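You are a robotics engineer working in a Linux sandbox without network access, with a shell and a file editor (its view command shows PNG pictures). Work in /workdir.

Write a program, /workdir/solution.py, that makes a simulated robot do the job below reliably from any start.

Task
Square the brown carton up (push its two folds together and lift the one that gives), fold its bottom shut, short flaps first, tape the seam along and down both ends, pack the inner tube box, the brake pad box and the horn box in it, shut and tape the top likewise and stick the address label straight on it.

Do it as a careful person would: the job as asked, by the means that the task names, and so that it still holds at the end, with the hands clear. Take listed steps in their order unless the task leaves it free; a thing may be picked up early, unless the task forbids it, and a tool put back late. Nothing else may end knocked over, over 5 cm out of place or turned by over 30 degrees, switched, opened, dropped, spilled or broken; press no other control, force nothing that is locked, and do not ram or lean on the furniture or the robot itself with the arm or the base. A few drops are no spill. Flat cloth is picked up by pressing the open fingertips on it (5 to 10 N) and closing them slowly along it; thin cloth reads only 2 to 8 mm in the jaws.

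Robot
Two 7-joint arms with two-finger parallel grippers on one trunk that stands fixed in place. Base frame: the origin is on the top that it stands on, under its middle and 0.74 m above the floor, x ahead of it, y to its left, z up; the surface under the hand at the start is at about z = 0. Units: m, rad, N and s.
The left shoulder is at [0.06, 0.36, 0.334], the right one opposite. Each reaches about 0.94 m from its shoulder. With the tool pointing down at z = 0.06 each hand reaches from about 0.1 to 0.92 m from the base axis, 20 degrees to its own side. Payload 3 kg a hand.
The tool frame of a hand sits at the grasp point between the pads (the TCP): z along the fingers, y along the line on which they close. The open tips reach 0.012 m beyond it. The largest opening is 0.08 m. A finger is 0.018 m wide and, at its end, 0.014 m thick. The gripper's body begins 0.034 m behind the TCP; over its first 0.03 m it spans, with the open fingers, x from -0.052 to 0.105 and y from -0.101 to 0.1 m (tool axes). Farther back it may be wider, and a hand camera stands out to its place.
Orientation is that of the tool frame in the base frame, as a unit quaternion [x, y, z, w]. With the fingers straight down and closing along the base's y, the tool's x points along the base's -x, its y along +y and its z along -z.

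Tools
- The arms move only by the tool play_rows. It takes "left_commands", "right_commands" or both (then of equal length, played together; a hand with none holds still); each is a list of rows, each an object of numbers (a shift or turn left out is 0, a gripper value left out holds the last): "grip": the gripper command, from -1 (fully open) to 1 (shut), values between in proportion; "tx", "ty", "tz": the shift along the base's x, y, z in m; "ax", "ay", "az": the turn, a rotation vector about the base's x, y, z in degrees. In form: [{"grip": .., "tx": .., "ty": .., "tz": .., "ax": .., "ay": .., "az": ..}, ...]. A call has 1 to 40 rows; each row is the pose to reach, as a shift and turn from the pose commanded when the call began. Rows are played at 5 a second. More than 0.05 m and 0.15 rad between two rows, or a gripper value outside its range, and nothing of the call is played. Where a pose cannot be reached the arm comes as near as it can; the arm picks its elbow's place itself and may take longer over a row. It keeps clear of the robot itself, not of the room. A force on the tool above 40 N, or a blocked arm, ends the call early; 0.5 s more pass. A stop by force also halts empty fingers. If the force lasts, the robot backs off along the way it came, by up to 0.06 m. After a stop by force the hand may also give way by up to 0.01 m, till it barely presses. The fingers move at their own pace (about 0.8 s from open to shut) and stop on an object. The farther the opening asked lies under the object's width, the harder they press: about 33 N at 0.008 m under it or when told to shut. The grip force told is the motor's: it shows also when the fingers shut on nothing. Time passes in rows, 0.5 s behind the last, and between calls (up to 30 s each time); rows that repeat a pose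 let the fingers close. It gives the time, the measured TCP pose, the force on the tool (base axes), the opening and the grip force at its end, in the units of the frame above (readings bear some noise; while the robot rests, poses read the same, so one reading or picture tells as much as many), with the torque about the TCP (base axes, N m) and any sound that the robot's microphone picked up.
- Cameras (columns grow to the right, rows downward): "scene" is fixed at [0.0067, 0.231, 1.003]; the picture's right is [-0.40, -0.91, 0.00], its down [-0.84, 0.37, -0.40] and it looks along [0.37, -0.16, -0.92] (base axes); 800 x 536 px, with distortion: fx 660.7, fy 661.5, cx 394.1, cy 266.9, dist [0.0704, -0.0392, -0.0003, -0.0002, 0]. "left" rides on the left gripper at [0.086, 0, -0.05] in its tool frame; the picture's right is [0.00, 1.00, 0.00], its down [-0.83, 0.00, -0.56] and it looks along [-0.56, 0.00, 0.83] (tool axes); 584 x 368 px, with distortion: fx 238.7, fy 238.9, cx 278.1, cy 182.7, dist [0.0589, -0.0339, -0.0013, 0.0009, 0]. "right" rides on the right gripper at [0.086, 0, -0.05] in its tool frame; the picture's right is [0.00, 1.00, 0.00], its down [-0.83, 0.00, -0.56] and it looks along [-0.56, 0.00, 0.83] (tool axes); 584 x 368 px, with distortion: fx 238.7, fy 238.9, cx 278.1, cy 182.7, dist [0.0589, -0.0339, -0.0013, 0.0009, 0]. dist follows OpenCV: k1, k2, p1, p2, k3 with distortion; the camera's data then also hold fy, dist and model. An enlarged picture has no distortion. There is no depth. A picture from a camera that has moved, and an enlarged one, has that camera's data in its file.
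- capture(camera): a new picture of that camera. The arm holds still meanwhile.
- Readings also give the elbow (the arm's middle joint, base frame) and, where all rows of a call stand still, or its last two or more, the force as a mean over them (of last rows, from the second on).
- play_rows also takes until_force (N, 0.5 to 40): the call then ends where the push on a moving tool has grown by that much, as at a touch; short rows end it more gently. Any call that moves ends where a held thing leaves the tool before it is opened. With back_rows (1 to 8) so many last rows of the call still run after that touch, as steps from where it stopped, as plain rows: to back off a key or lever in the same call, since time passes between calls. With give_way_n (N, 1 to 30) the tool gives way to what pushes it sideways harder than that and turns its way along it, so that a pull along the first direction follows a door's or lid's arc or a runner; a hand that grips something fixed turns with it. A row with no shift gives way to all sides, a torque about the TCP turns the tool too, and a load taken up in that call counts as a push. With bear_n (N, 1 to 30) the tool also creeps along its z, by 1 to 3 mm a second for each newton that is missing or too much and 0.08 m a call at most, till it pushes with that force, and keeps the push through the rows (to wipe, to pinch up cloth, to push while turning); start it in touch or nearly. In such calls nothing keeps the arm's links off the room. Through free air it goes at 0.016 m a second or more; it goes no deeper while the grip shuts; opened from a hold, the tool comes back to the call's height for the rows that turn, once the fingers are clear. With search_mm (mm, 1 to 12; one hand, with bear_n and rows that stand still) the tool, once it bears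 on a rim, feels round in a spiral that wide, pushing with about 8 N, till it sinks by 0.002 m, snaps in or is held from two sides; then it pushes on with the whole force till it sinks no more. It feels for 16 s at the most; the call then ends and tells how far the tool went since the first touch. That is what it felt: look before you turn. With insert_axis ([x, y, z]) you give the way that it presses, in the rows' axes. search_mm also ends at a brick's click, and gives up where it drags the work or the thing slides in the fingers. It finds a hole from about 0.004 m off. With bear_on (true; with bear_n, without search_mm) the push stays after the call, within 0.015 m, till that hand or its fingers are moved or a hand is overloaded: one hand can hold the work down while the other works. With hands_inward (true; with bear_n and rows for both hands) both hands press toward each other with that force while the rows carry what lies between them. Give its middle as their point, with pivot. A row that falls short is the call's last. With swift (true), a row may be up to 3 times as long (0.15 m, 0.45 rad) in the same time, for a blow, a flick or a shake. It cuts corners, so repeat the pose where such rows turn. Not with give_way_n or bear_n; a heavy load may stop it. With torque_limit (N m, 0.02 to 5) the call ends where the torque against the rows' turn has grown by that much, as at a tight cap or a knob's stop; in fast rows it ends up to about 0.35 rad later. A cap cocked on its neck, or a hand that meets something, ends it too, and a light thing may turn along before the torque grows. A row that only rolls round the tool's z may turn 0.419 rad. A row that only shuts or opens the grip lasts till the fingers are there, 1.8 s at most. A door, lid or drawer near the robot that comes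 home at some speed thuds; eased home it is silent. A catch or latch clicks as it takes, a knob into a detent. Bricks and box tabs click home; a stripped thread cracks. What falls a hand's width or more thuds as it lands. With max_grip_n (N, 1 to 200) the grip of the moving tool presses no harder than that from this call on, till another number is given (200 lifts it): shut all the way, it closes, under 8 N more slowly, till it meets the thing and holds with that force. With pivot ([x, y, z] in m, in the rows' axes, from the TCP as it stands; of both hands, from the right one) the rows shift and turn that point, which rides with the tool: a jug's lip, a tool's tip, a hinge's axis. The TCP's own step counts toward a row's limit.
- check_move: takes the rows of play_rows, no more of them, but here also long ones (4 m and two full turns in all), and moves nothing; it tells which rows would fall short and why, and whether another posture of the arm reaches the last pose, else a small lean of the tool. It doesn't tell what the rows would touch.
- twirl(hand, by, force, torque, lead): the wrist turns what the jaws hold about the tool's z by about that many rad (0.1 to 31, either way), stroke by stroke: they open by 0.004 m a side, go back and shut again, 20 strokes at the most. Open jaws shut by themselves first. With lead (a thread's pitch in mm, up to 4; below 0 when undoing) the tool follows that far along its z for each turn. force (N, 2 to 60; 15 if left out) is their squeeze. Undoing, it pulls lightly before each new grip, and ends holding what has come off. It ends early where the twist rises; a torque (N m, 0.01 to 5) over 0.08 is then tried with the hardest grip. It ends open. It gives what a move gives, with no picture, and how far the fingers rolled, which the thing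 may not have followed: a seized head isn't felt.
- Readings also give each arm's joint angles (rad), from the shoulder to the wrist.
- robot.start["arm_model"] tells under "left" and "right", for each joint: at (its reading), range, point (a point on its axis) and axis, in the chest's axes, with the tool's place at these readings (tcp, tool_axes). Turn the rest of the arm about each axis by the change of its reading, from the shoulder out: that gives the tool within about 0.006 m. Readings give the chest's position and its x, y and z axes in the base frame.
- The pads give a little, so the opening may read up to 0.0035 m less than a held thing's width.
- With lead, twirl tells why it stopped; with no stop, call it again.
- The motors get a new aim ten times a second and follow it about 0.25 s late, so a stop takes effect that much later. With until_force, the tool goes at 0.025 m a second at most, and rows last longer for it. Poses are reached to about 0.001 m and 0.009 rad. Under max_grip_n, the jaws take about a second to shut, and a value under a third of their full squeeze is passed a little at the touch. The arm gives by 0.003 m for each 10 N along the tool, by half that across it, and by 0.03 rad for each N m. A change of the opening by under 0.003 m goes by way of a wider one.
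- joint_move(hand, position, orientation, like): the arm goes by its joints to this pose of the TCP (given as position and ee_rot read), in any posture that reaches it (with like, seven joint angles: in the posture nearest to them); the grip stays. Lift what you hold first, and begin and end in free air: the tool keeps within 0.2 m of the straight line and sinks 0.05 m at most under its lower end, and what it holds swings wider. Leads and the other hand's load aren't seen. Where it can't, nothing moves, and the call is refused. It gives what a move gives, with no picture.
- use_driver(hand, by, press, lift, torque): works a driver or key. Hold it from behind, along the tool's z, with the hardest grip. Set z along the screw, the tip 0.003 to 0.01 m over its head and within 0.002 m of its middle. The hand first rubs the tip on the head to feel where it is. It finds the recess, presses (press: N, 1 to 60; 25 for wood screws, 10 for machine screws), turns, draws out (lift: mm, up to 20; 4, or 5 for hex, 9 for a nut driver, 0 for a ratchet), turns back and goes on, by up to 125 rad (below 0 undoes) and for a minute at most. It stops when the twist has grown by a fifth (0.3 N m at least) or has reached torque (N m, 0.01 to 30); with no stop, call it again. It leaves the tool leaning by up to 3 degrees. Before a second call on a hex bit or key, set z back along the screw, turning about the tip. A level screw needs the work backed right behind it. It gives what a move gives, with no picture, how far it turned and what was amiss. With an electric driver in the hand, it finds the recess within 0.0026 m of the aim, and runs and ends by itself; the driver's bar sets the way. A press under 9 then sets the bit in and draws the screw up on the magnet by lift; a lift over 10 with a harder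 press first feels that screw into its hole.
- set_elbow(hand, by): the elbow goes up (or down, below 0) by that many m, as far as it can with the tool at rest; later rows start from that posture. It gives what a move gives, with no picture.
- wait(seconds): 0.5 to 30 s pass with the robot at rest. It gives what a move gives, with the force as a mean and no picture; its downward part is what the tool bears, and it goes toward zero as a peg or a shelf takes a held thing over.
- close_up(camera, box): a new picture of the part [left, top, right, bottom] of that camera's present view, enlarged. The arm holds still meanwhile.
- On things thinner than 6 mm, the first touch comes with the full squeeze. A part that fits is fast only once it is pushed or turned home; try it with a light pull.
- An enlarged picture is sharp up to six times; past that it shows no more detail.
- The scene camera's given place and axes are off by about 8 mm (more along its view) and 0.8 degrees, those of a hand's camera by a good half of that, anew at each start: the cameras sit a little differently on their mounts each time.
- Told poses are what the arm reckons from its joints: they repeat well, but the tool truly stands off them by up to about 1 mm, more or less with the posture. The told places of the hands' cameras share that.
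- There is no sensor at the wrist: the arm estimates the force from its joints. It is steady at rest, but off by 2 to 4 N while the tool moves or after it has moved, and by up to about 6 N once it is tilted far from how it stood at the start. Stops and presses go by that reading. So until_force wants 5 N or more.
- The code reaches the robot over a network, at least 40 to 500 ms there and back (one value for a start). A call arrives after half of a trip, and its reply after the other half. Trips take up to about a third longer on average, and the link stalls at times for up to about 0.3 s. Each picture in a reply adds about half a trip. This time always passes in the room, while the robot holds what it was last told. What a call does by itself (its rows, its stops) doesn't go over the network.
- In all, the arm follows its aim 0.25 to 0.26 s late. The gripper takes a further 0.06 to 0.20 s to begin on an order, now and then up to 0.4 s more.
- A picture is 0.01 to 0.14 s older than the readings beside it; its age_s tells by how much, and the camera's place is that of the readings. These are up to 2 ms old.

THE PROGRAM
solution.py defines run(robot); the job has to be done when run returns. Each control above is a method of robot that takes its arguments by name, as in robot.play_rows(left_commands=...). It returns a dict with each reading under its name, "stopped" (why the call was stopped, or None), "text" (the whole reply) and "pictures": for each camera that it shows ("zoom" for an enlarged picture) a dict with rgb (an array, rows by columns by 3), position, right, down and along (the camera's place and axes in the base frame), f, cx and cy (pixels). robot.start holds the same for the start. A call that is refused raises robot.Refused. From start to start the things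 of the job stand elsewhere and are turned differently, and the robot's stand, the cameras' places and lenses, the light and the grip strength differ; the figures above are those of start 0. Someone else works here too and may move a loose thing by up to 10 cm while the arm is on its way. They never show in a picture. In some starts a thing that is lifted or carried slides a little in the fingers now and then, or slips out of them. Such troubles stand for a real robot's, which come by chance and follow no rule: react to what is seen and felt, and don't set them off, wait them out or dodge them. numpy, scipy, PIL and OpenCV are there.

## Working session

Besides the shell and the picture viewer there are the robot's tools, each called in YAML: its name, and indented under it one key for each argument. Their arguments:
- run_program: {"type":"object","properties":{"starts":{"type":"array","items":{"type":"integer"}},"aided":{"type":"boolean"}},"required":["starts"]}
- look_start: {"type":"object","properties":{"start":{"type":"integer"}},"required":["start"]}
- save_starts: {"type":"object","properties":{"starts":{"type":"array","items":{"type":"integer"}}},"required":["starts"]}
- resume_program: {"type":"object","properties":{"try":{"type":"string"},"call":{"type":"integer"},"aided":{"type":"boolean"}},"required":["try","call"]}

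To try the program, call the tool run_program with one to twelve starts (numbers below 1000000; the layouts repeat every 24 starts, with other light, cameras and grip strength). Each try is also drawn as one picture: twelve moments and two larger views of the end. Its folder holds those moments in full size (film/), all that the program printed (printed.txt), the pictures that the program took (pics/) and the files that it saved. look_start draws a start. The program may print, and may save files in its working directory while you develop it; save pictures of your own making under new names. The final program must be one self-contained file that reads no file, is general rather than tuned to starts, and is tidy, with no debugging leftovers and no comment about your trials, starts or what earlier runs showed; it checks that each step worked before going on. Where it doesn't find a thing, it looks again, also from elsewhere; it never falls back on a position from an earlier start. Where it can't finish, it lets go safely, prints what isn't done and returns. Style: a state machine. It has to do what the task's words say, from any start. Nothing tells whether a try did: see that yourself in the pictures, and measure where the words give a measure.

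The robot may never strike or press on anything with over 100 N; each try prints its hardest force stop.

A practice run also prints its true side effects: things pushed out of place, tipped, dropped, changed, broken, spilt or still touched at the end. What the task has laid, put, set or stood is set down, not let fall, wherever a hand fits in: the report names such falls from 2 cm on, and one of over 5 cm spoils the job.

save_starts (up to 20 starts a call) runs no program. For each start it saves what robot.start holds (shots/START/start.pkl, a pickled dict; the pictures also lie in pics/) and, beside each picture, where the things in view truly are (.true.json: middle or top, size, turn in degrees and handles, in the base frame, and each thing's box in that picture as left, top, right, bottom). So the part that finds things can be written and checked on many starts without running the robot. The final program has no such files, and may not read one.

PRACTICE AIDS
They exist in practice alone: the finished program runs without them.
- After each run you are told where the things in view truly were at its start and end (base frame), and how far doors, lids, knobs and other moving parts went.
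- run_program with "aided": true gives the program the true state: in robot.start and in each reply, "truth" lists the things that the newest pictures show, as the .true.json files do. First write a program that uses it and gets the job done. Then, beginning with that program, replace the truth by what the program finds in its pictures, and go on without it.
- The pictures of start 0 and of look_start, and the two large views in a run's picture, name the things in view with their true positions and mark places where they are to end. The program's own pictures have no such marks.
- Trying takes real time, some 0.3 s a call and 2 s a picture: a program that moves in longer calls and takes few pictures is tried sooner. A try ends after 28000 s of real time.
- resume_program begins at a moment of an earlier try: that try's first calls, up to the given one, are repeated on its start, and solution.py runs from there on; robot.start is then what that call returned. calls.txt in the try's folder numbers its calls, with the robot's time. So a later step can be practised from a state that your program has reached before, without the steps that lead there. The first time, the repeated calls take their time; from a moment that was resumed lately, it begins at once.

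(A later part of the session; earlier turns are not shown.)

```bash
cd /workdir; cat src/dev.py; cat b.sh mk.sh; cat tmp/lr.py tmp/vf.py; for s in 3 0; do echo == $s; cat runs/058_start$s/log.txt | cut -c1-200; done
```

```text
# ---- development only ----
import sys, pickle as _pk, traceback as _tb, base64 as _b64, zlib as _zl, time as _time, os as _os
np.set_printoptions(precision=0, suppress=True, linewidth=200)
RESUME=None; STOP=None; LOUD=(); QUIET=False
_print=print
def print(*a):
    if QUIET:
        with open('log.txt','a') as f: _print(*a,file=f)
    if not QUIET or not str(a[0])[0].isdigit(): _print(' '.join(map(str,a))[:110] if QUIET else ' '.join(map(str,a)))
class Logged:
    def __init__(s,robot):
        s._r=robot; s.start=robot.start; s.Refused=robot.Refused; s.dry=getattr(type(robot),'dry_',False); s.n=0
        s.log=[('start',{},{k:v for k,v in robot.start.items() if k!='pictures'})]; s.T={t['name']:t for t in robot.start.get('truth',[])}
    def __getattr__(s,n):
        def call(**k):
            try: r=getattr(s._r,n)(**k)
            except s.Refused as e:
                ('no way there' in str(e) or print('  REFUSED',n,k.get('hand',''),str(e)[:70])); s.log.append(('refused',k,{})); raise
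            s.n+=1; s.log.append((n,k,{q:v for q,v in r.items() if q!='pictures'}))
            for t in r.get('truth',[]): s.T[t['name']]=dict(t,n=s.n)
            return r
        return call
def fit_carton(T):
    T={n[13:]:t for n,t in T.items() if n.startswith('brown carton')}
    al=[T[n]['now'] if n!='back wall' else 180-T[n]['now'] for n in ('left wall','right wall','back wall') if n in T]
    al=rad(np.mean(al)) if al else rad(88); d=vec(math.cos(al),0,math.sin(al)); o=vec(-d[2],0,d[0])
    W={'front':vec(0,0,0),'left':vec(-.115,0,.002)+.08*d+.002*o,'right':vec(.115,0,.002)+.08*d-.002*o,'back':vec(0,0,.004)+.16*d}
    A,B=[],[]; F=np.full((2,4),np.nan)
    for w,p in W.items():
        n='' if w=='front' else w+' wall'
        if n in T: A.append(p); B.append(T[n]['centre'])
        for e,s in (('top',1),('bottom',-1)):
            n='%s %s flap'%(w,e)
            if n in T: A.append(p+Y*s*(.051 if w in ('front','back') else .047)); B.append(T[n]['pivot']); F[int(s>0),('right','back','left','front').index(w)]=T[n]['now']
    A,B=np.array(A),np.array(B)
    if len(A)<3 or np.linalg.matrix_rank(A-A.mean(0),1e-3)<2: return None
    R=Rot.align_vectors(B-B.mean(0),A-A.mean(0))[0].as_matrix()
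    return B.mean(0)-R@A.mean(0)+R@(vec(0,0,.002)+.08*d),R,math.degrees(al),F
def why(a,total,index,plan,tracks,touching=(),instead=None,**k):
    blocks={n:b for n,b in {**a.blocks,**(instead or {})}.items() if b is not None}
    s='#%d %.0f'%(index,1e3*total)
    if total>=.0149: return s
    s+=(' apart %.0f arms %.0f'%(1e3*hands_apart(plan),1e3*arms_apart(tracks['left'],tracks['right'],a.load).min()) if len(plan)>1 else '')
    for hand,Q in tracks.items():
        room=clearances(hand,Q,blocks,None if len(plan)>1 or 'shared' in k else a.others(hand) if other(hand) in a.busy else balls(other(hand),PARKED,FINGER_BALLS)[:2],a.load[hand])
        n=min(room,key=lambda n:room[n].min()); hr=hand_room(dense(plan)[hand],blocks,touching); h=min(hr,key=hr.get)
        s+=' |%s %s %.0f@%d/%d'%(hand[0],n,1e3*room[n].min(),room[n].argmin(),len(Q))+(' %s %.0f'%(h[5:],1e3*hr[h]) if hr[h]<.006 else '')
    return s
TRUE={'gun':'red tape gun','label':'address label','stuck label':'address label','leaflet':'carton leaflet'}
VIEWS=[]; FINDS=[]; _vi=View.__init__
def _vrec(s,picture,camera,centres,radii):
    _vi(s,picture,camera,centres,radii); VIEWS.append((camera,np.float32(centres),np.float32(radii)))
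View.__init__=_vrec
class Dev(Job):
    line=''; state=''
    def say(s,t): s.line+=' '+t
    def flush(s):
        if s.line: print(s.line)
        s.line=''
    def choose(s,options,*a,**k):
        r=Job.choose(s,options,*a,**k)
        if sys._getframe(1).f_code.co_name=='approach': s.say('['+(why(s,r[0],options.index(r[1]),*r[1:],**k) if r[1] else 'no plan')+']')
        return r
    def playable(s,*a):
        r=Job.playable(s,*a); r or s.say('UNPLAYABLE '+str(s.robot.log[-1][2].get('text'))[:160]); return r
    def release(s,hand,grip):
        s.say('put%s'%(s.aim[hand].p[:2]*100)); Job.release(s,hand,grip)
    def grasp(s,hand,name,*k):
        s.say(hand[0]+'-'+name[:4]); Job.grasp(s,hand,name,*k); s.robot.dry or s.say('w%.1f'%(1e3*s.width(hand)))
    def cdesc(s,c):
        t='(%.0f,%.0f,%.0f a%.0f m%.2f)'%(*c.p[:2]*1e3,math.degrees(c.yaw)+90,c.corner,c.match)
        f=fit_carton({n:t for n,t in s.robot.T.items() if t.get('n',0)>=s.robot.n-8}) if not s.robot.dry else None
        if f:
            t+=' err(%.1f,%.1f,%.1f,%.1f a%.0f)'%(*(c.p-f[0])*1e3,math.degrees(rotvec(c.R@f[1].T)[2]),c.corner-f[2])
            if abs(c.R[2,1])>.5: t+=' fl%s/%s'%(c.flaps[c.end],f[3][c.end])
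        elif abs(c.R[2,1])>.5 and not s.robot.dry: t+=' fl%s'%c.flaps[c.end]
        return ' '.join(t.replace('.]',']').replace('. ',' ').split())
    def find(s,name,hands=HANDS,others=()):
        if s.robot.dry: s.views_of(name,hands); return s.things[name]
        i=len(VIEWS); rec=[s.state,name,freeze(s.things[name]),[freeze(o) for o in others],i]; FINDS.append(rec)
        try: t=Job.find(s,name,hands,others)
        finally: rec+=[len(VIEWS),dict(s.robot.T),s.robot.n]
        q=s.robot.T.get(TRUE.get(name,name))
        if name=='carton': s.say(s.cdesc(t))
        elif q: s.say('%s err(%.1f,%.1f,%.0f) m%.2f'%(name[:5],*1e3*(((t.at(-.1415,.0505,0) if name=='gun' else t.p)-q['centre'])@t.R)[:2],(math.degrees(t.yaw)-q['yaw']+90)%180-90,t.match))
        else: s.say('%s m%.2f'%(name[:5],t.match))
        return t
    def handle_width(s,hand,grip):
        if s.robot.dry: return .0215
        w=Job.handle_width(s,hand,grip)
        q=s.robot.T['red tape gun']; p=s.pose(hand); G=p.R@GRIP.R.T; o=p.p-G@GRIP.p; c=(q['centre']-o)@G; h=(q['handles'][0]-o)@G
        s.say('hw%.1f(x%.1f z%.1f a%.1f)'%(1e3*w,1e3*(c[0]+.1415),500*(c[2]+h[2]),math.degrees((h[2]-c[2])/.093))); return w
    def taped(s,hand): return s.robot.dry or Job.taped(s,hand)
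    def in_carton(s,name): return s.robot.dry or Job.in_carton(s,name)
    def find_stuck(s,guess):
        if s.robot.dry: return guess
        t=Job.find_stuck(s,guess); q=s.robot.T['address label']; c=s.carton
        s.say('stuck m%.2f err%s true(%.0f,%.0f,%.0f y%.0f t%s)'%(t.match,1e3*(t.p-q['centre']),*1e3*(q['centre']-c.top())@np.array([c.along,c.across,Z]).T,q['yaw']-math.degrees(c.yaw),q.get('tilt'))); return t
    def picture(s,hand): return None if s.robot.dry else Job.picture(s,hand)
    def confirm(s,name,hands):
        if not s.robot.dry: Job.confirm(s,name,hands)
    def survey_table(s):
        if not s.robot.dry: Job.survey_table(s); return s.say('ends%s'%(100*np.array(s.ends)))
        s.tour(SURVEY); s.blocks={}; T=s.robot.T
        for n,(m,*_) in SEARCH.items():
            q=T[TRUE.get(n,'brown carton' if n=='carton' else n)]; R=turn(Z,rad(q['yaw'])); p=vec(*q['centre'][:2],m.p[2])+R@{'carton':vec(.08,0,0),'gun':vec(.1415,-.0505,0)}.get(n,0*X); s.note(n,m.placed(p,R))
        e=max(s.things['leaflet'].p[1]+.58,max(s.things[n].p[1] for n in [*BOXES,'label'])+.08); s.ends=[e-1.2,e]
    def go(s,**how):
        if s.robot.dry: s.robot._r.job=s
        try: Job.go(s,**how)
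        finally:
            if s.state in LOUD and not s.robot.dry:
                t=' '.join('%s%s'%(h[0],s.force(h)) for h in HANDS if h in how); f=fit_carton({t['name']:t for t in s.reply.get('truth',[])})
                if f: t+=' c%s %.0f a%.0f %s'%(f[0]*1e3,math.degrees(math.atan2(f[1][1,0],f[1][0,0]))+90,f[2],f[3][int(f[1][2,1]>0)] if abs(f[1][2,1])>.5 else '')
                s.say('\n    '+' '.join(t.replace('.]',']').replace('. ',' ').split())+' '+str(s.reply.get('heard',''))[:20])
    def step(s,state):
        s.flush(); s.state=state; s.line='%d %s:'%(s.robot.n+s.base,state)
        if state==STOP: s.flush(); return 'done'
        if not s.robot.dry:
            keep={k:v for k,v in s.__dict__.items() if k in ('things','blocks','load','busy','held','holding','ends','stuck','gun_home','to_pack','handle_seen','cameras','aim','bare_map')}
            s.saved[s.robot.n+s.base]=(state,freeze(keep))
        try: return Job.step(s,state)
        except Exception as e: s.last=str(e); raise
        finally: s.flush()
    def recover(s):
        if s.robot.dry or ONCE and 'have moved' not in s.last and 'slipped' not in s.last and 'left the tool' not in s.last: raise RuntimeError('no recovery')
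        Job.recover(s)
ONCE=False
def freeze(o):
    if isinstance(o,dict): return {k:freeze(v) for k,v in o.items()}
    if isinstance(o,(Thing,Block,Pose,Camera)): return ('@',type(o).__name__,freeze(o.__dict__))
    return copy.deepcopy(o)
def thaw(o):
    if isinstance(o,dict): return {k:thaw(v) for k,v in o.items()}
    if isinstance(o,tuple) and len(o)==3 and isinstance(o[0],str) and o[0]=='@':
        n=globals()[o[1]].__new__(globals()[o[1]]); n.__dict__.update(thaw(o[2]))
        if o[1]=='Carton': n.standing=abs(n.R[2,1])>.5
        return n
    return o
def run(robot):
    L=Logged(robot); a=Dev(L); a.saved={}; a.base=0; state='survey'
    if RESUME:
        a.base,state,keep=_pk.loads(_zl.decompress(_b64.b64decode(RESUME))); a.__dict__.update(thaw(keep)); a.sync()
    try: a.run(state)
    except Exception as e:
        a.flush(); f=_tb.extract_tb(e.__traceback__); print('CRASH',repr(e),[(x.name,x.lineno) for x in f[-4:]] if 'no recovery' not in str(e) else '')
    finally:
        a.flush(); QUIET and _print('END',a.state,L.n,a.reply.get('clock'))
        if not L.dry: _pk.dump(L.log,open('log.pkl','wb')); _pk.dump(a.saved,open('states.pkl','wb')); _pk.dump(([([h for h in HANDS if a.cameras[h] is c][0],x,r) for c,x,r in VIEWS],FINDS,freeze(a.cameras)),open('views.pkl','wb'))
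#!/bin/sh
# usage: ./b.sh 'python overrides' [RUN CALL]   (dev build; with RUN CALL embeds that saved state)
cd /workdir; cat src/core.py src/kin.py src/nav.py src/eye.py src/things.py src/look.py src/plans.py src/job.py src/dev.py > solution.py
echo "$1" >> solution.py
[ -n "$2" ] && python3 - "$2" "$3" >> solution.py <<'P'
import sys,pickle,zlib,base64
S=pickle.load(open('/workdir/runs/%s/states.pkl'%sys.argv[1],'rb')); n=int(sys.argv[2])
print('RESUME=%r'%base64.b64encode(zlib.compress(pickle.dumps((n,*S[n])))).decode())
P
exit 0
#!/bin/sh
# usage: ./mk.sh files...  -> solution.py
cd /workdir && cat "$@" > solution.py
# usage: lr.py RUN base a b hand [rows]  -> calls a..b (numbers as in calls.txt), carton truth
import pickle,sys,numpy as np
sys.path.insert(0,'/workdir'); import solution as S
np.set_printoptions(precision=0,suppress=True,linewidth=200)
L=[e for e in pickle.load(open('/workdir/runs/%s/log.pkl'%sys.argv[1],'rb')) if e[0]!='refused']; base=int(sys.argv[2]); hs=sys.argv[5].split(',')
T={}
for i,(n,k,r) in enumerate(L):
    for t in r.get('truth',[]): T[t['name']]=t
    if not int(sys.argv[3])<=i+base<=int(sys.argv[4]) or n in ('capture','close_up'): continue
    s='%d %s'%(i+base,n[:5])
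    for h in hs:
        R=S.Rot.from_quat(r[h+'_ee_rot']).as_matrix()
        s+=' %s%s z%s F%s w%.1f'%(h[0],np.array(r[h+'_position'])*1e3,R[:,2]*100,np.array(r[h+'_wrist_force']),r[h+'_width']*1e3)
    f=S.fit_carton({t['name']:t for t in r.get('truth',[])})
    if f: s+=' C%s %.1f %s'%(f[0]*1e3,np.degrees(np.arctan2(f[1][1,0],f[1][0,0]))+90,f[3][int(f[1][2,1]>0)])
    for nm in sys.argv[6:]:
        s+=' '.join(' %s%s y%s t%s'%(nm,np.array(t['centre'])*1e3,t.get('yaw'),t.get('tilt')) for t in r.get('truth',[]) if nm in t['name'])
    print(' '.join((s+' '+str(r.get('heard',''))+' '+str(r['stopped'] or '')[:80]).replace('.]',']').replace('. ',' ').split()))
# offline replay of recorded finds
import sys; sys.path.insert(0,'/workdir'); sys.path.insert(0,'/workdir/tmp')
import camlib, pickle, glob, os
for f in ('core','kin','nav','eye','things','look','plans','job','dev'): exec(compile(open('/workdir/src/%s.py'%f).read(),f,'exec'))
np.set_printoptions(precision=0,suppress=True,linewidth=200)
exec('def draw'+open('/workdir/tmp/vt.py').read().split('def draw')[1])
class Run:
    def __init__(s,d):
        d=glob.glob('/workdir/runs/%s*'%d)[0]; s.meta,s.finds,cams=pickle.load(open(d+'/views.pkl','rb')); s.cams=thaw(cams)
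        s.files=[f for f in sorted(glob.glob(d+'/pics/*.png'),key=lambda f:int(os.path.basename(f).split('_')[0])) if '/000_' not in f and 'scene' not in f]
        s.files=s.files[len(s.files)-len(s.meta):]
    def view(s,i):
        h,x,r=s.meta[i]; pic=camlib.load(s.files[i]); v=View(pic,s.cams[h],x,r); v.rgb=pic['rgb']; return v
    def each(s,name=None):
        for state,n,g,o,i,j,T,c in s.finds:
            if name in (None,n): yield state,n,thaw(g),[thaw(k) for k in o],[s.view(k) for k in range(i,j)],{k:t for k,t in T.items() if t.get('n',0)>=c-8}
== 3
0 survey: ends[-63.  55.]
30 make_room: inner err(-3.0,0.3,-0) m0.60 [#1 15] r-inne w50.8 put[ 57. -52.]
53 make_room: gun err(-2.1,-1.1,0) m0.79 [#0 4 |r joints 4@3/7 at gun roll 5] r-gun w22.0 hw19.8(x2.0 z-1.2 a-0.1) put[ 30. -51.]
77 make_room: [#0 25] (329,-122,0 a2 m0.88) err(-0.5,-3.3,1.6,-0.1 a-0)
94 square: [#0 15] (328,-42,1 a90 m0.82) err(-0.8,-1.1,0.2,-0.0 a-0)
119 invert: [#10 15] (275,2,1 a85 m0.77) err(0.7,-2.0,0.8,-0.4 a1) fl[2 2 1 1]/[0 0 0 0]
144 spread_long: [#9 17] (269,3,0 a85 m0.72) err(-1.6,-2.0,0.8,-0.1 a-1) fl[ 2 -59 1 -65]/[ 0 -60 0 -60]
164 fold_short: [#2 25] (269,2,-0 a88 m0.69) err(-1.2,-1.4,0.8,-0.4 a0) fl[ 59 -58 70 -65]/[ 72 -60 73 -60]
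182 fold_long: [#0 25] [#0 25] (267,3,2 a88 m0.90) err(0.6,-0.6,0.9,-0.2 a0) fl[90 90 86 90]/[90 90 90 90]
212 tape: gun err(-2.1,-0.9,0) m0.83 [#0 15 |r joints 16@3/7 at gun roll 5] r-gun w22.0 hw20.2(x2.5 z-0.2 a0.1) [#0 25] hw20.0(x1.5 z1.3 a0.4) [#1 25] put[ 30. -43.]
260 check_tape: (267,4,2 a88 m0.76) err(-0.4,-1.8,0.8,-0.1 a1) fl[89 83 89 84]/[90 90 90 90]
277 lay_down: [#22 18] (310,-1,-0 a88 m0.85) err(-1.2,-1.8,0.3,-0.3 a-0)
303 stand_up: [#0 15 |r leaflet 40@2/25 at leaflet 5] (275,0,-0 a88 m0.82) err(1.2,-1.6,0.7,0.1 a1) fl[-1 -1 0 4]/[-0 0 0 1]
323 spread_long: [#5 10 apart 24 arms 18 |l pole 10@9/14 |r self 29@0/14] (271,1,-1 a87 m0.84) err(0.6,-1.0,0.7,-0.2 a-0) fl[ -0 -56 -0 -57]/[ -0 -61 0 -60]
349 spread_short: [#2 24] (275,-6,-2 a87 m0.80) err(0.4,-1.0,0.7,-0.2 a-0) fl[-66 -50 -61 -56]/[-71 -61 -67 -60]
369 pack: inner err(1.7,-3.4,-0) m0.57 [#1 15] r-inne w50.8 [#0 25] put[28.  4.] (275,-7,-2 a87 m0.78) err(0.3,-1.8,0.7,-0.2 a-0) fl[-63 -51 -60 -56]/[-71 -61 -67 -60]
406 pack: brake err(-0.2,-0.6,0) m0.82 [#2 9 |l joints 9@2/5] l-brak w45.5 [#0 25] put[28. -1.] (275,-7,-2 a87 m0.74) err(0.5,-2.4,0.7,-0.1 a-0) fl[-61 -56 -61 -55]/[-71 -61 -67 -60]
443 pack: horn  err(-1.7,2.8,-0) m0.58 [#0 15] l-horn w54.6 [#0 25] put[26. -6.] (275,-7,-2 a88 m0.76) err(0.0,-1.5,0.7,-0.2 a-0) fl[-64 -55 -60 -56]/[-71 -61 -67 -60]
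478 fold_short: [#8 24] (276,-6,-2 a88 m0.88) err(0.8,-1.2,0.7,-0.2 a-0) fl[ 53 -39 53 -54]/[ 66 -61 67 -60]
501 fold_long: [#0 25] [#0 25] (277,-5,-1 a87 m0.92) err(0.3,-0.7,0.7,-0.0 a-1) fl[90 90 88 92]/[90 90 90 90]
532 tape: gun err(-2.4,-0.9,-0) m0.82 [#0 15 |r joints 15@3/7 at gun roll 5] r-gun w22.0 hw20.4(x2.3 z0.3 a-0.1) [#0 25] hw19.9(x1.3 z1.4 a0.3) [#1 25] put[ 29. -39.]
579 check_tape: (277,-6,-1 a88 m0.73) err(0.1,-2.8,0.7,-0.1 a1) fl[89 85 89 83]/[90 90 90 90]
596 label: label err(2.5,1.2,-0) m0.78 [#1 15] [#6 23] stuck m0.88 err[ 0. -1.  2.] true(-3,36,-1 y90 t0)
630 press_label: [#0 25] stuck m0.84 err[ 0. -2.  2.] true(-3,36,-1 y90 t0) (277,-6,-1 a88 m0.73) err(0.1,-2.7,0.7,-0.1 a1) fl[90 84 89 83]/[90 90 90 90]
660 put_back: gun err(-2.9,-1.3,0) m0.84
666 finish:
== 0
0 survey: ends[-64.  56.]
30 make_room: horn  err(1.3,1.3,-0) m0.57 [#51 15] l-horn w60.6 put[42. 43.]
50 make_room: inner err(-0.1,-1.5,0) m0.77 [#6 15] l-inne w51.0 put[52. 43.]
70 make_room: gun err(-1.3,-1.7,0) m0.91 [#0 10 |r joints 10@3/7 at gun roll 5] r-gun w21.8 hw20.8(x1.9 z0.4 a-0.2) put[ 37. -47.]
94 make_room: [#0 25] (330,-134,0 a2 m0.96) err(0.3,-0.6,0.3,0.0 a-0)
111 square: [#2 15] (328,-113,2 a88 m0.93) err(0.3,-0.2,0.4,-0.1 a-0)
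138 invert: [#11 20] (277,0,1 a88 m0.85) err(1.5,0.5,0.8,-0.1 a0) fl[-1 0 -0 1]/[-0 0 0 0]
162 spread_long: [#1 19] (272,0,0 a87 m0.91) err(-0.2,0.3,0.8,-0.2 a0) fl[ -1 -60 -1 -61]/[ -0 -60 0 -60]
187 fold_short: [#2 25] (272,1,0 a88 m0.87) err(-0.3,-0.1,0.8,-0.3 a0) fl[ 79 -62 80 -62]/[ 72 -60 72 -60]
205 fold_long: [#0 25] [#0 25] (271,2,1 a88 m0.91) err(-0.3,-1.0,1.1,-0.7 a1) fl[90 90 87 90]/[90 90 90 90]
238 tape: gun err(-2.0,-0.5,0) m0.88 [#0 15 |r self 50@3/7 at gun roll 5] r-gun w21.8 hw21.1(x2.3 z0.2 a-0.2) [#0 25] hw21.3(x3.0 z-0.5 a0.0) [#1 25]
tape: stopped in row 25 (right hand): the force on the tool passed its limit at 56 N (the readings are from after the stop); the commanded pose is now the measured one
fold_long: stopped (right hand): the force on the tool passed its limit at 42 N (the readings are from after the stop); the commanded pose is now the measured one
fold_long: stopped (right hand): the force on the tool passed its limit at 45 N (the readings are from after the stop); the commanded pose is now the measured one
fold_long: stopped (right hand): the force on the tool passed its limit at 40 N (the readings are from after the stop); the commanded pose is now the measured one
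fold_long: stopped (right hand): the force on the tool passed its limit at 40 N (the readings are from after the stop); the commanded pose is now the measured one
Not done: the step fold_long and those after it.
```

```bash
cd /workdir; cat src/eye.py; ls runs/058_start3 runs/058_start3/film
```

```text
def ramp(value, low, high):
    return np.clip((value - low) / (high - low), 0, 1)


class Camera:
    """What has been learnt of a hand's camera: how it sits off its told place, and the table's colour in it."""

    def __init__(self):
        self.mount = np.zeros(6)
        self.table = None


class View:
    """A picture, its camera's place, and how far off the robot's own parts block it."""

    def __init__(self, picture, camera, centres, radii):
        self.camera = camera
        self.p = np.array(picture["position"], float)
        self.R = np.column_stack([picture[k] for k in ("right", "down", "along")])
        self.focal = vec(picture["f"], picture.get("fy", picture["f"]))
        self.middle = vec(picture["cx"], picture["cy"])
        self.dist = picture.get("dist", np.zeros(5))
        red, green, blue = np.log(cv2.GaussianBlur(np.float32(picture["rgb"]), (0, 0), 0.6) + 4).transpose(2, 0, 1)
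        self.tone = np.stack([red - green, blue - green, green], -1)
        self.maps = {}
        rows, columns = np.mgrid[0:green.shape[0]:4, 0:green.shape[1]:4]
        rays = np.stack([(columns - self.middle[0]) / self.focal[0], (rows - self.middle[1]) / self.focal[1],
                         np.ones(rows.shape)], -1)
        centres = (centres - self.p) @ self.R
        along = rays / np.linalg.norm(rays, axis=-1, keepdims=True) @ centres.T
        hit = (along > 0) & ((centres ** 2).sum(1) - along ** 2 < radii ** 2)
        self.clear = np.where(hit, centres[:, 2], 9.0).min(-1)

    def project(self, points, change=0):
        """Pixels and depths of points in the base frame."""
        mount = self.camera.mount + change
        q = (points - self.p) @ self.R - mount[3:]
        q = q - np.cross(mount[:3], q)
        depth = q[..., 2]
        x, y = (np.clip(q[..., k] / np.maximum(depth, 0.01), -1.5, 1.5) for k in (0, 1))
        k1, k2, p1, p2, k3 = self.dist
        r2 = x * x + y * y
        gain = 1 + k1 * r2 + k2 * r2 ** 2 + k3 * r2 ** 3
        bent = np.stack([x * gain + 2 * p1 * x * y + p2 * (r2 + 2 * x * x),
                         y * gain + p1 * (r2 + 2 * y * y) + 2 * p2 * x * y], -1)
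        return bent * self.focal + self.middle, np.where(r2 < 2.2, depth, -1.0)

    def sees(self, pixels, depth):
        size = np.array(self.tone.shape[1::-1])
        inside = ((pixels > 3) & (pixels < size - 4)).all(-1) & (depth > 0.02)
        cell = np.clip(pixels / 4 + 0.5, 0, np.array(self.clear.shape[::-1]) - 1).astype(int)
        return inside & (depth < self.clear[cell[..., 1], cell[..., 0]])

    def colour(self, name):
        """How surely each pixel has this colour, judged against the table's."""
        if name not in self.maps:
            u, v, light = (self.tone - self.camera.table).transpose(2, 0, 1)
            warm, off = 0.63 * u - 0.78 * v, 0.78 * u + 0.63 * v
            self.maps[name] = np.float32({
                "warmth": lambda: warm,
                "brown": lambda: ramp(warm, 0.28, 0.42) * ramp(abs(off), 0.24, 0.14),
                "white": lambda: ramp(warm, 0.06, 0.16) * ramp(warm, 0.42, 0.32) * ramp(abs(off), 0.2, 0.1)
                * ramp(light, -0.2, 0.1),
                "red": lambda: ramp(off, 0.15, 0.4),
                "green": lambda: ramp(off, -0.15, -0.35) * ramp(v, 0.0, -0.15) * ramp(u, 0.05, -0.1),
                "blue": lambda: ramp(warm, -0.12, -0.35) * ramp(v, 0.05, 0.2),
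                "not table": lambda: np.maximum(ramp(np.hypot(u, v), 0.1, 0.26), ramp(light, 0.35, 0.55)),
            }[name]())
        return self.maps[name]

    def read(self, image, pixels):
        return np.stack([map_coordinates(layer, [pixels[..., 1], pixels[..., 0]], order=1, mode="nearest")
                         for layer in np.atleast_3d(image).transpose(2, 0, 1)], -1).reshape(
            pixels.shape[:-1] + image.shape[2:])


def learn_table(views):
    """Find the table's colour in one camera's views: the commonest among the bluer ones in front of the robot."""
    floor = np.stack(np.meshgrid(np.arange(0.15, 0.5, 0.01), np.arange(-0.3, 0.45, 0.01), 0), -1).reshape(-1, 3)
    tones = []
    for view in views:
        pixels, depth = view.project(floor)
        tones.append(view.read(view.tone, pixels[view.sees(pixels, depth)]))
    tones = np.concatenate(tones)
    table = np.median(tones[np.argsort(tones[:, 0] - tones[:, 1])[:len(tones) // 3]], 0)
    for _ in range(5):
        table = np.median(tones[np.linalg.norm(tones[:, :2] - table[:2], axis=1) < 0.08], 0)
    views[0].camera.table = table


def share(views, colour, points):
    """For each point, the share of the views that show this colour there, and the number that see it."""
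    total, count = 0.0, 0
    for view in views:
        pixels, depth = view.project(points)
        seen = view.sees(pixels, depth)
        total, count = total + seen * view.read(view.colour(colour), pixels), count + seen
    return total / np.maximum(count, 1), count


def cuboid(low, high):
    return np.array(list(itertools.product(*zip(low, high))), float)


class Thing:
    """A thing on the table, as convex parts in its own axes; colour tells it from others, edge from what is behind it."""

    slack = vec(0.05, 0.05, 0.5)
    beside = ()
    solids = {}
    match = 0.0

    def __init__(self, parts, colour, edge=None, p=(0, 0, 0), R=np.eye(3)):
        self.parts, self.colour, self.edge = parts, colour, edge or colour
        self.p, self.R = np.array(p, float), np.array(R, float)

    @property
    def yaw(self):
        return math.atan2(self.R[1, 0], self.R[0, 0])

    def at(self, *local):
        return self.p + self.R @ vec(*local)

    def placed(self, p, R):
        new = copy.copy(self)
        new.p, new.R = np.array(p, float), np.array(R, float)
        return new

    def varied(self, change):
        return self.placed(self.p + vec(*change[:2], 0), turn(Z, change[2]) @ self.R)

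    def mishaps(self):
        """What else the thing may be like after a step that went wrong."""
        return []

    def corners(self):
        return self.p + np.concatenate(self.parts) @ self.R.T

    def points(self):
        """Points along the edges and diagonals of its parts."""
        a, b = np.array([pair for part in self.parts for pair in itertools.combinations(part, 2)]).swapaxes(0, 1)
        return self.p + np.concatenate([a + t * (b - a) for t in np.linspace(0, 1, 6)]) @ self.R.T

    def block(self):
        local = np.concatenate(self.parts)
        return Block(self.at(*(local.min(0) + local.max(0)) / 2), self.R, np.ptp(local, axis=0))

    def blocks(self, name):
        """The blocks that stand for it in planning."""
        return {key: Block(self.at(*b.p), self.R @ b.R, b.size) for key, b in self.solids.items()} or {name: self.block()}


def search(views, thing, reach, turns, avoid=(), cell=0.006):
    """The thing, shifted by up to reach (x, y) and turned by one of turns to where its colour fills it best."""
    inner = np.array([0.45 * (a + b) + 0.1 * part.mean(0) for part in thing.parts
                      for a, b in itertools.combinations_with_replacement(part, 2)])
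    inner = np.unique(np.round(inner / 0.008), axis=0) * 0.008
    signs = [1] * len(inner) + [-1] * len(thing.beside)
    inner = np.array([*inner, *thing.beside]) @ thing.R.T
    steps = np.round(np.array(reach) / cell).astype(int)
    rim = int(np.linalg.norm(inner[:, :2], axis=1).max() / cell) + 2
    xs, ys = (thing.p[k] + cell * np.arange(-steps[k] - rim, steps[k] + rim + 1) for k in (0, 1))
    heights, level = np.unique(np.round((thing.p[2] + inner[:, 2]) / 0.015) * 0.015, return_inverse=True)
    grid = np.stack(np.meshgrid(heights, xs, ys, indexing="ij"), -1)[..., [1, 2, 0]]
    filled, count = share(views, thing.colour, grid)
    if thing.edge != thing.colour:
        filled = 0.6 * filled + 0.4 * share(views, thing.edge, grid)[0]
    filled = (filled * count + 0.3) / (count + 1)
    for block in avoid:
        filled[block.distance(grid) < 0] = 0
    best = (-math.inf, None)
    for angle in turns:
        cells = np.round(inner @ turn(Z, rad(angle)).T / cell).astype(int) + rim
        score = sum(sign * filled[k, i:i + 2 * steps[0] + 1, j:j + 2 * steps[1] + 1]
                    for sign, k, (i, j, _) in zip(signs, level, cells))
        if score.max() > best[0]:
            shift = cell * (np.unravel_index(score.argmax(), score.shape) - steps)
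            best = (score.max(), np.pad([*shift, rad(angle)], (0, len(thing.slack) - 3)))
    return thing.varied(best[1])


def cover(views, thing):
    """How many cells of the views the thing covers that have its colour, less those that do not."""
    total = 0.0
    for view in views:
        pixels, depth = view.project(thing.corners())
        mask = np.zeros(view.clear.shape, np.uint8)
        for part in np.split(pixels, np.cumsum([len(part) for part in thing.parts])[:-1]):
            cv2.fillConvexPoly(mask, cv2.convexHull(np.int32(4 * part)), 1, shift=4)
        total += ((2 * view.colour(thing.colour)[::4, ::4] - 1) * mask)[view.clear > depth.mean()].sum()
    return total


def outline(view, thing):
    """Points on the thing's outline in a view: the two corners that each lies between, how far along, its normal."""
    pixels, depth = view.project(thing.corners())
    hulls, first = [], 0
    for part in thing.parts:
        own = slice(first, first + len(part))
        if depth[own].min() > 0.02:
            a = first + cv2.convexHull(np.float32(pixels[own]), returnPoints=False)[:, 0]
            side = pixels[np.roll(a, -1)] - pixels[a]
            length = np.linalg.norm(side, axis=1) + 1e-9
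            hulls.append((a, np.roll(a, -1), side[:, ::-1] * (1, -1) / length[:, None], length))
        first += len(part)
    if not hulls:
        return np.zeros(0, int), np.zeros(0, int), np.zeros((0, 1)), np.zeros((0, 2))
    a, b, normal, length = map(np.concatenate, zip(*hulls))
    count = np.round(length / 5).astype(int)
    t = np.concatenate([(np.arange(n) + 0.5) / max(n, 1) for n in count])[:, None]
    a, b, normal = (np.repeat(v, count, 0) for v in (a, b, normal))
    outside = pixels[a] + t * (pixels[b] - pixels[a]) + 0.3 * normal
    keep = np.all([(outside @ n.T - (pixels[c] * n).sum(1)).max(1) > 0 for c, _, n, _ in hulls], 0)
    return a[keep], b[keep], t[keep], normal[keep]


def edges(view, colour, pixels, normal, span):
    """How far out along each normal the colour ends, and how clearly."""
    s = np.arange(-span - 3, span + 3.1, 0.5)
    profile = view.read(view.colour(colour), pixels[:, None] + s[:, None] * normal[:, None])
    summed = np.cumsum(profile, 1)
    inner, outer = (summed[:, 6:-6] - summed[:, :-12]) / 6, (summed[:, 12:] - summed[:, 6:-6]) / 6
    k = ((inner - outer) * (1 - 0.3 * (s[6:-6] / span) ** 2)).argmax(1)
    row = np.arange(len(k))
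    drop = np.maximum(-np.diff(profile, axis=1), 0)[row[:, None], k[:, None] + np.arange(3, 10)]
    return s[k + 3] + 0.25 + 0.5 * (drop @ np.arange(7)) / (drop.sum(1) + 1e-6), (inner - outer)[row, k]


def fit(views, things, cameras=(), spans=(12, 8, 5, 3, 2, 2)):
    """Fit the things' outlines to the views, and with them the mounts of these cameras.

    Each thing comes back with its match: the share of its visible outline that lies on an edge.
    """
    slack = np.concatenate([np.append(t.slack, 0.7) for t in things] + [[0.008] * 3 + [0.005] * 3] * len(cameras))
    starts = np.cumsum([0] + [len(t.slack) + 1 for t in things] + [6] * len(cameras))
    state = np.zeros(len(slack))
    state[starts[len(things)]:] = np.ravel([c.mount for c in cameras])
    for span in spans:
        H, g = np.diag(slack ** -2.0), -state / slack ** 2
        found = []
        for thing, i, j in zip(things, starts, starts[1:]):
            now = thing.varied(state[i:j - 1])
            corners = np.array([now.corners()] + [thing.varied(state[i:j - 1] + d).corners()
                                                  for d in np.diag(1e-3 * thing.slack)])
            hits = shown = 0
            for view in views:
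                a, b, t, normal = outline(view, now)
                points = corners[:, a] + t * (corners[:, b] - corners[:, a])
                pixels, depth = view.project(points)
                seen = view.sees(pixels[0] + 3 * normal, depth[0]) & view.sees(pixels[0], depth[0])
                if not seen.any():
                    continue
                points, pixels, normal = points[0, seen], pixels[:, seen], normal[seen]
                offset, clear = edges(view, thing.edge, pixels[0], normal, span)
                offset -= state[j - 1]
                J = np.zeros((len(offset), len(state)))
                J[:, i:j - 1] = ((pixels[1:] - pixels[0]) * normal).sum(-1).T / (1e-3 * thing.slack)
                J[:, j - 1] = 1
                if view.camera in cameras:
                    k = starts[len(things) + cameras.index(view.camera)]
                    J[:, k:k + 6] = np.array([((view.project(points, d)[0] - pixels[0]) * normal).sum(-1)
                                              for d in 1e-5 * np.eye(6)]).T / 1e-5
                weight = ramp(clear, 0.25, 0.6) / (1 + (offset / (0.35 * span)) ** 2) / (0.5 * span) ** 2
                H, g = H + (J.T * weight) @ J, g + (J.T * weight) @ offset
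                hits, shown = hits + np.sum((clear > 0.35) & (abs(offset) < 1.5)), shown + len(offset)
            found.append(hits / (shown + 10))
        state = state + np.linalg.solve(H, g)
        for camera, k in zip(cameras, starts[len(things):]):
            camera.mount = state[k:k + 6]
    out = [thing.varied(state[i:j - 1]) for thing, i, j in zip(things, starts, starts[1:])]
    for thing, match in zip(out, found):
        thing.match = match
    return out
runs/058_start3:
calls.txt
film
film.png
log.pkl
log.txt
pics
printed.txt
solution.py
states.pkl
views.pkl

runs/058_start3/film:
00_0s.png
01_36s.png
02_98s.png
03_147s.png
04_239s.png
05_338s.png
06_522s.png
07_724s.png
08_893s.png
09_1050s.png
10_1293s.png
11_1448s.png
```

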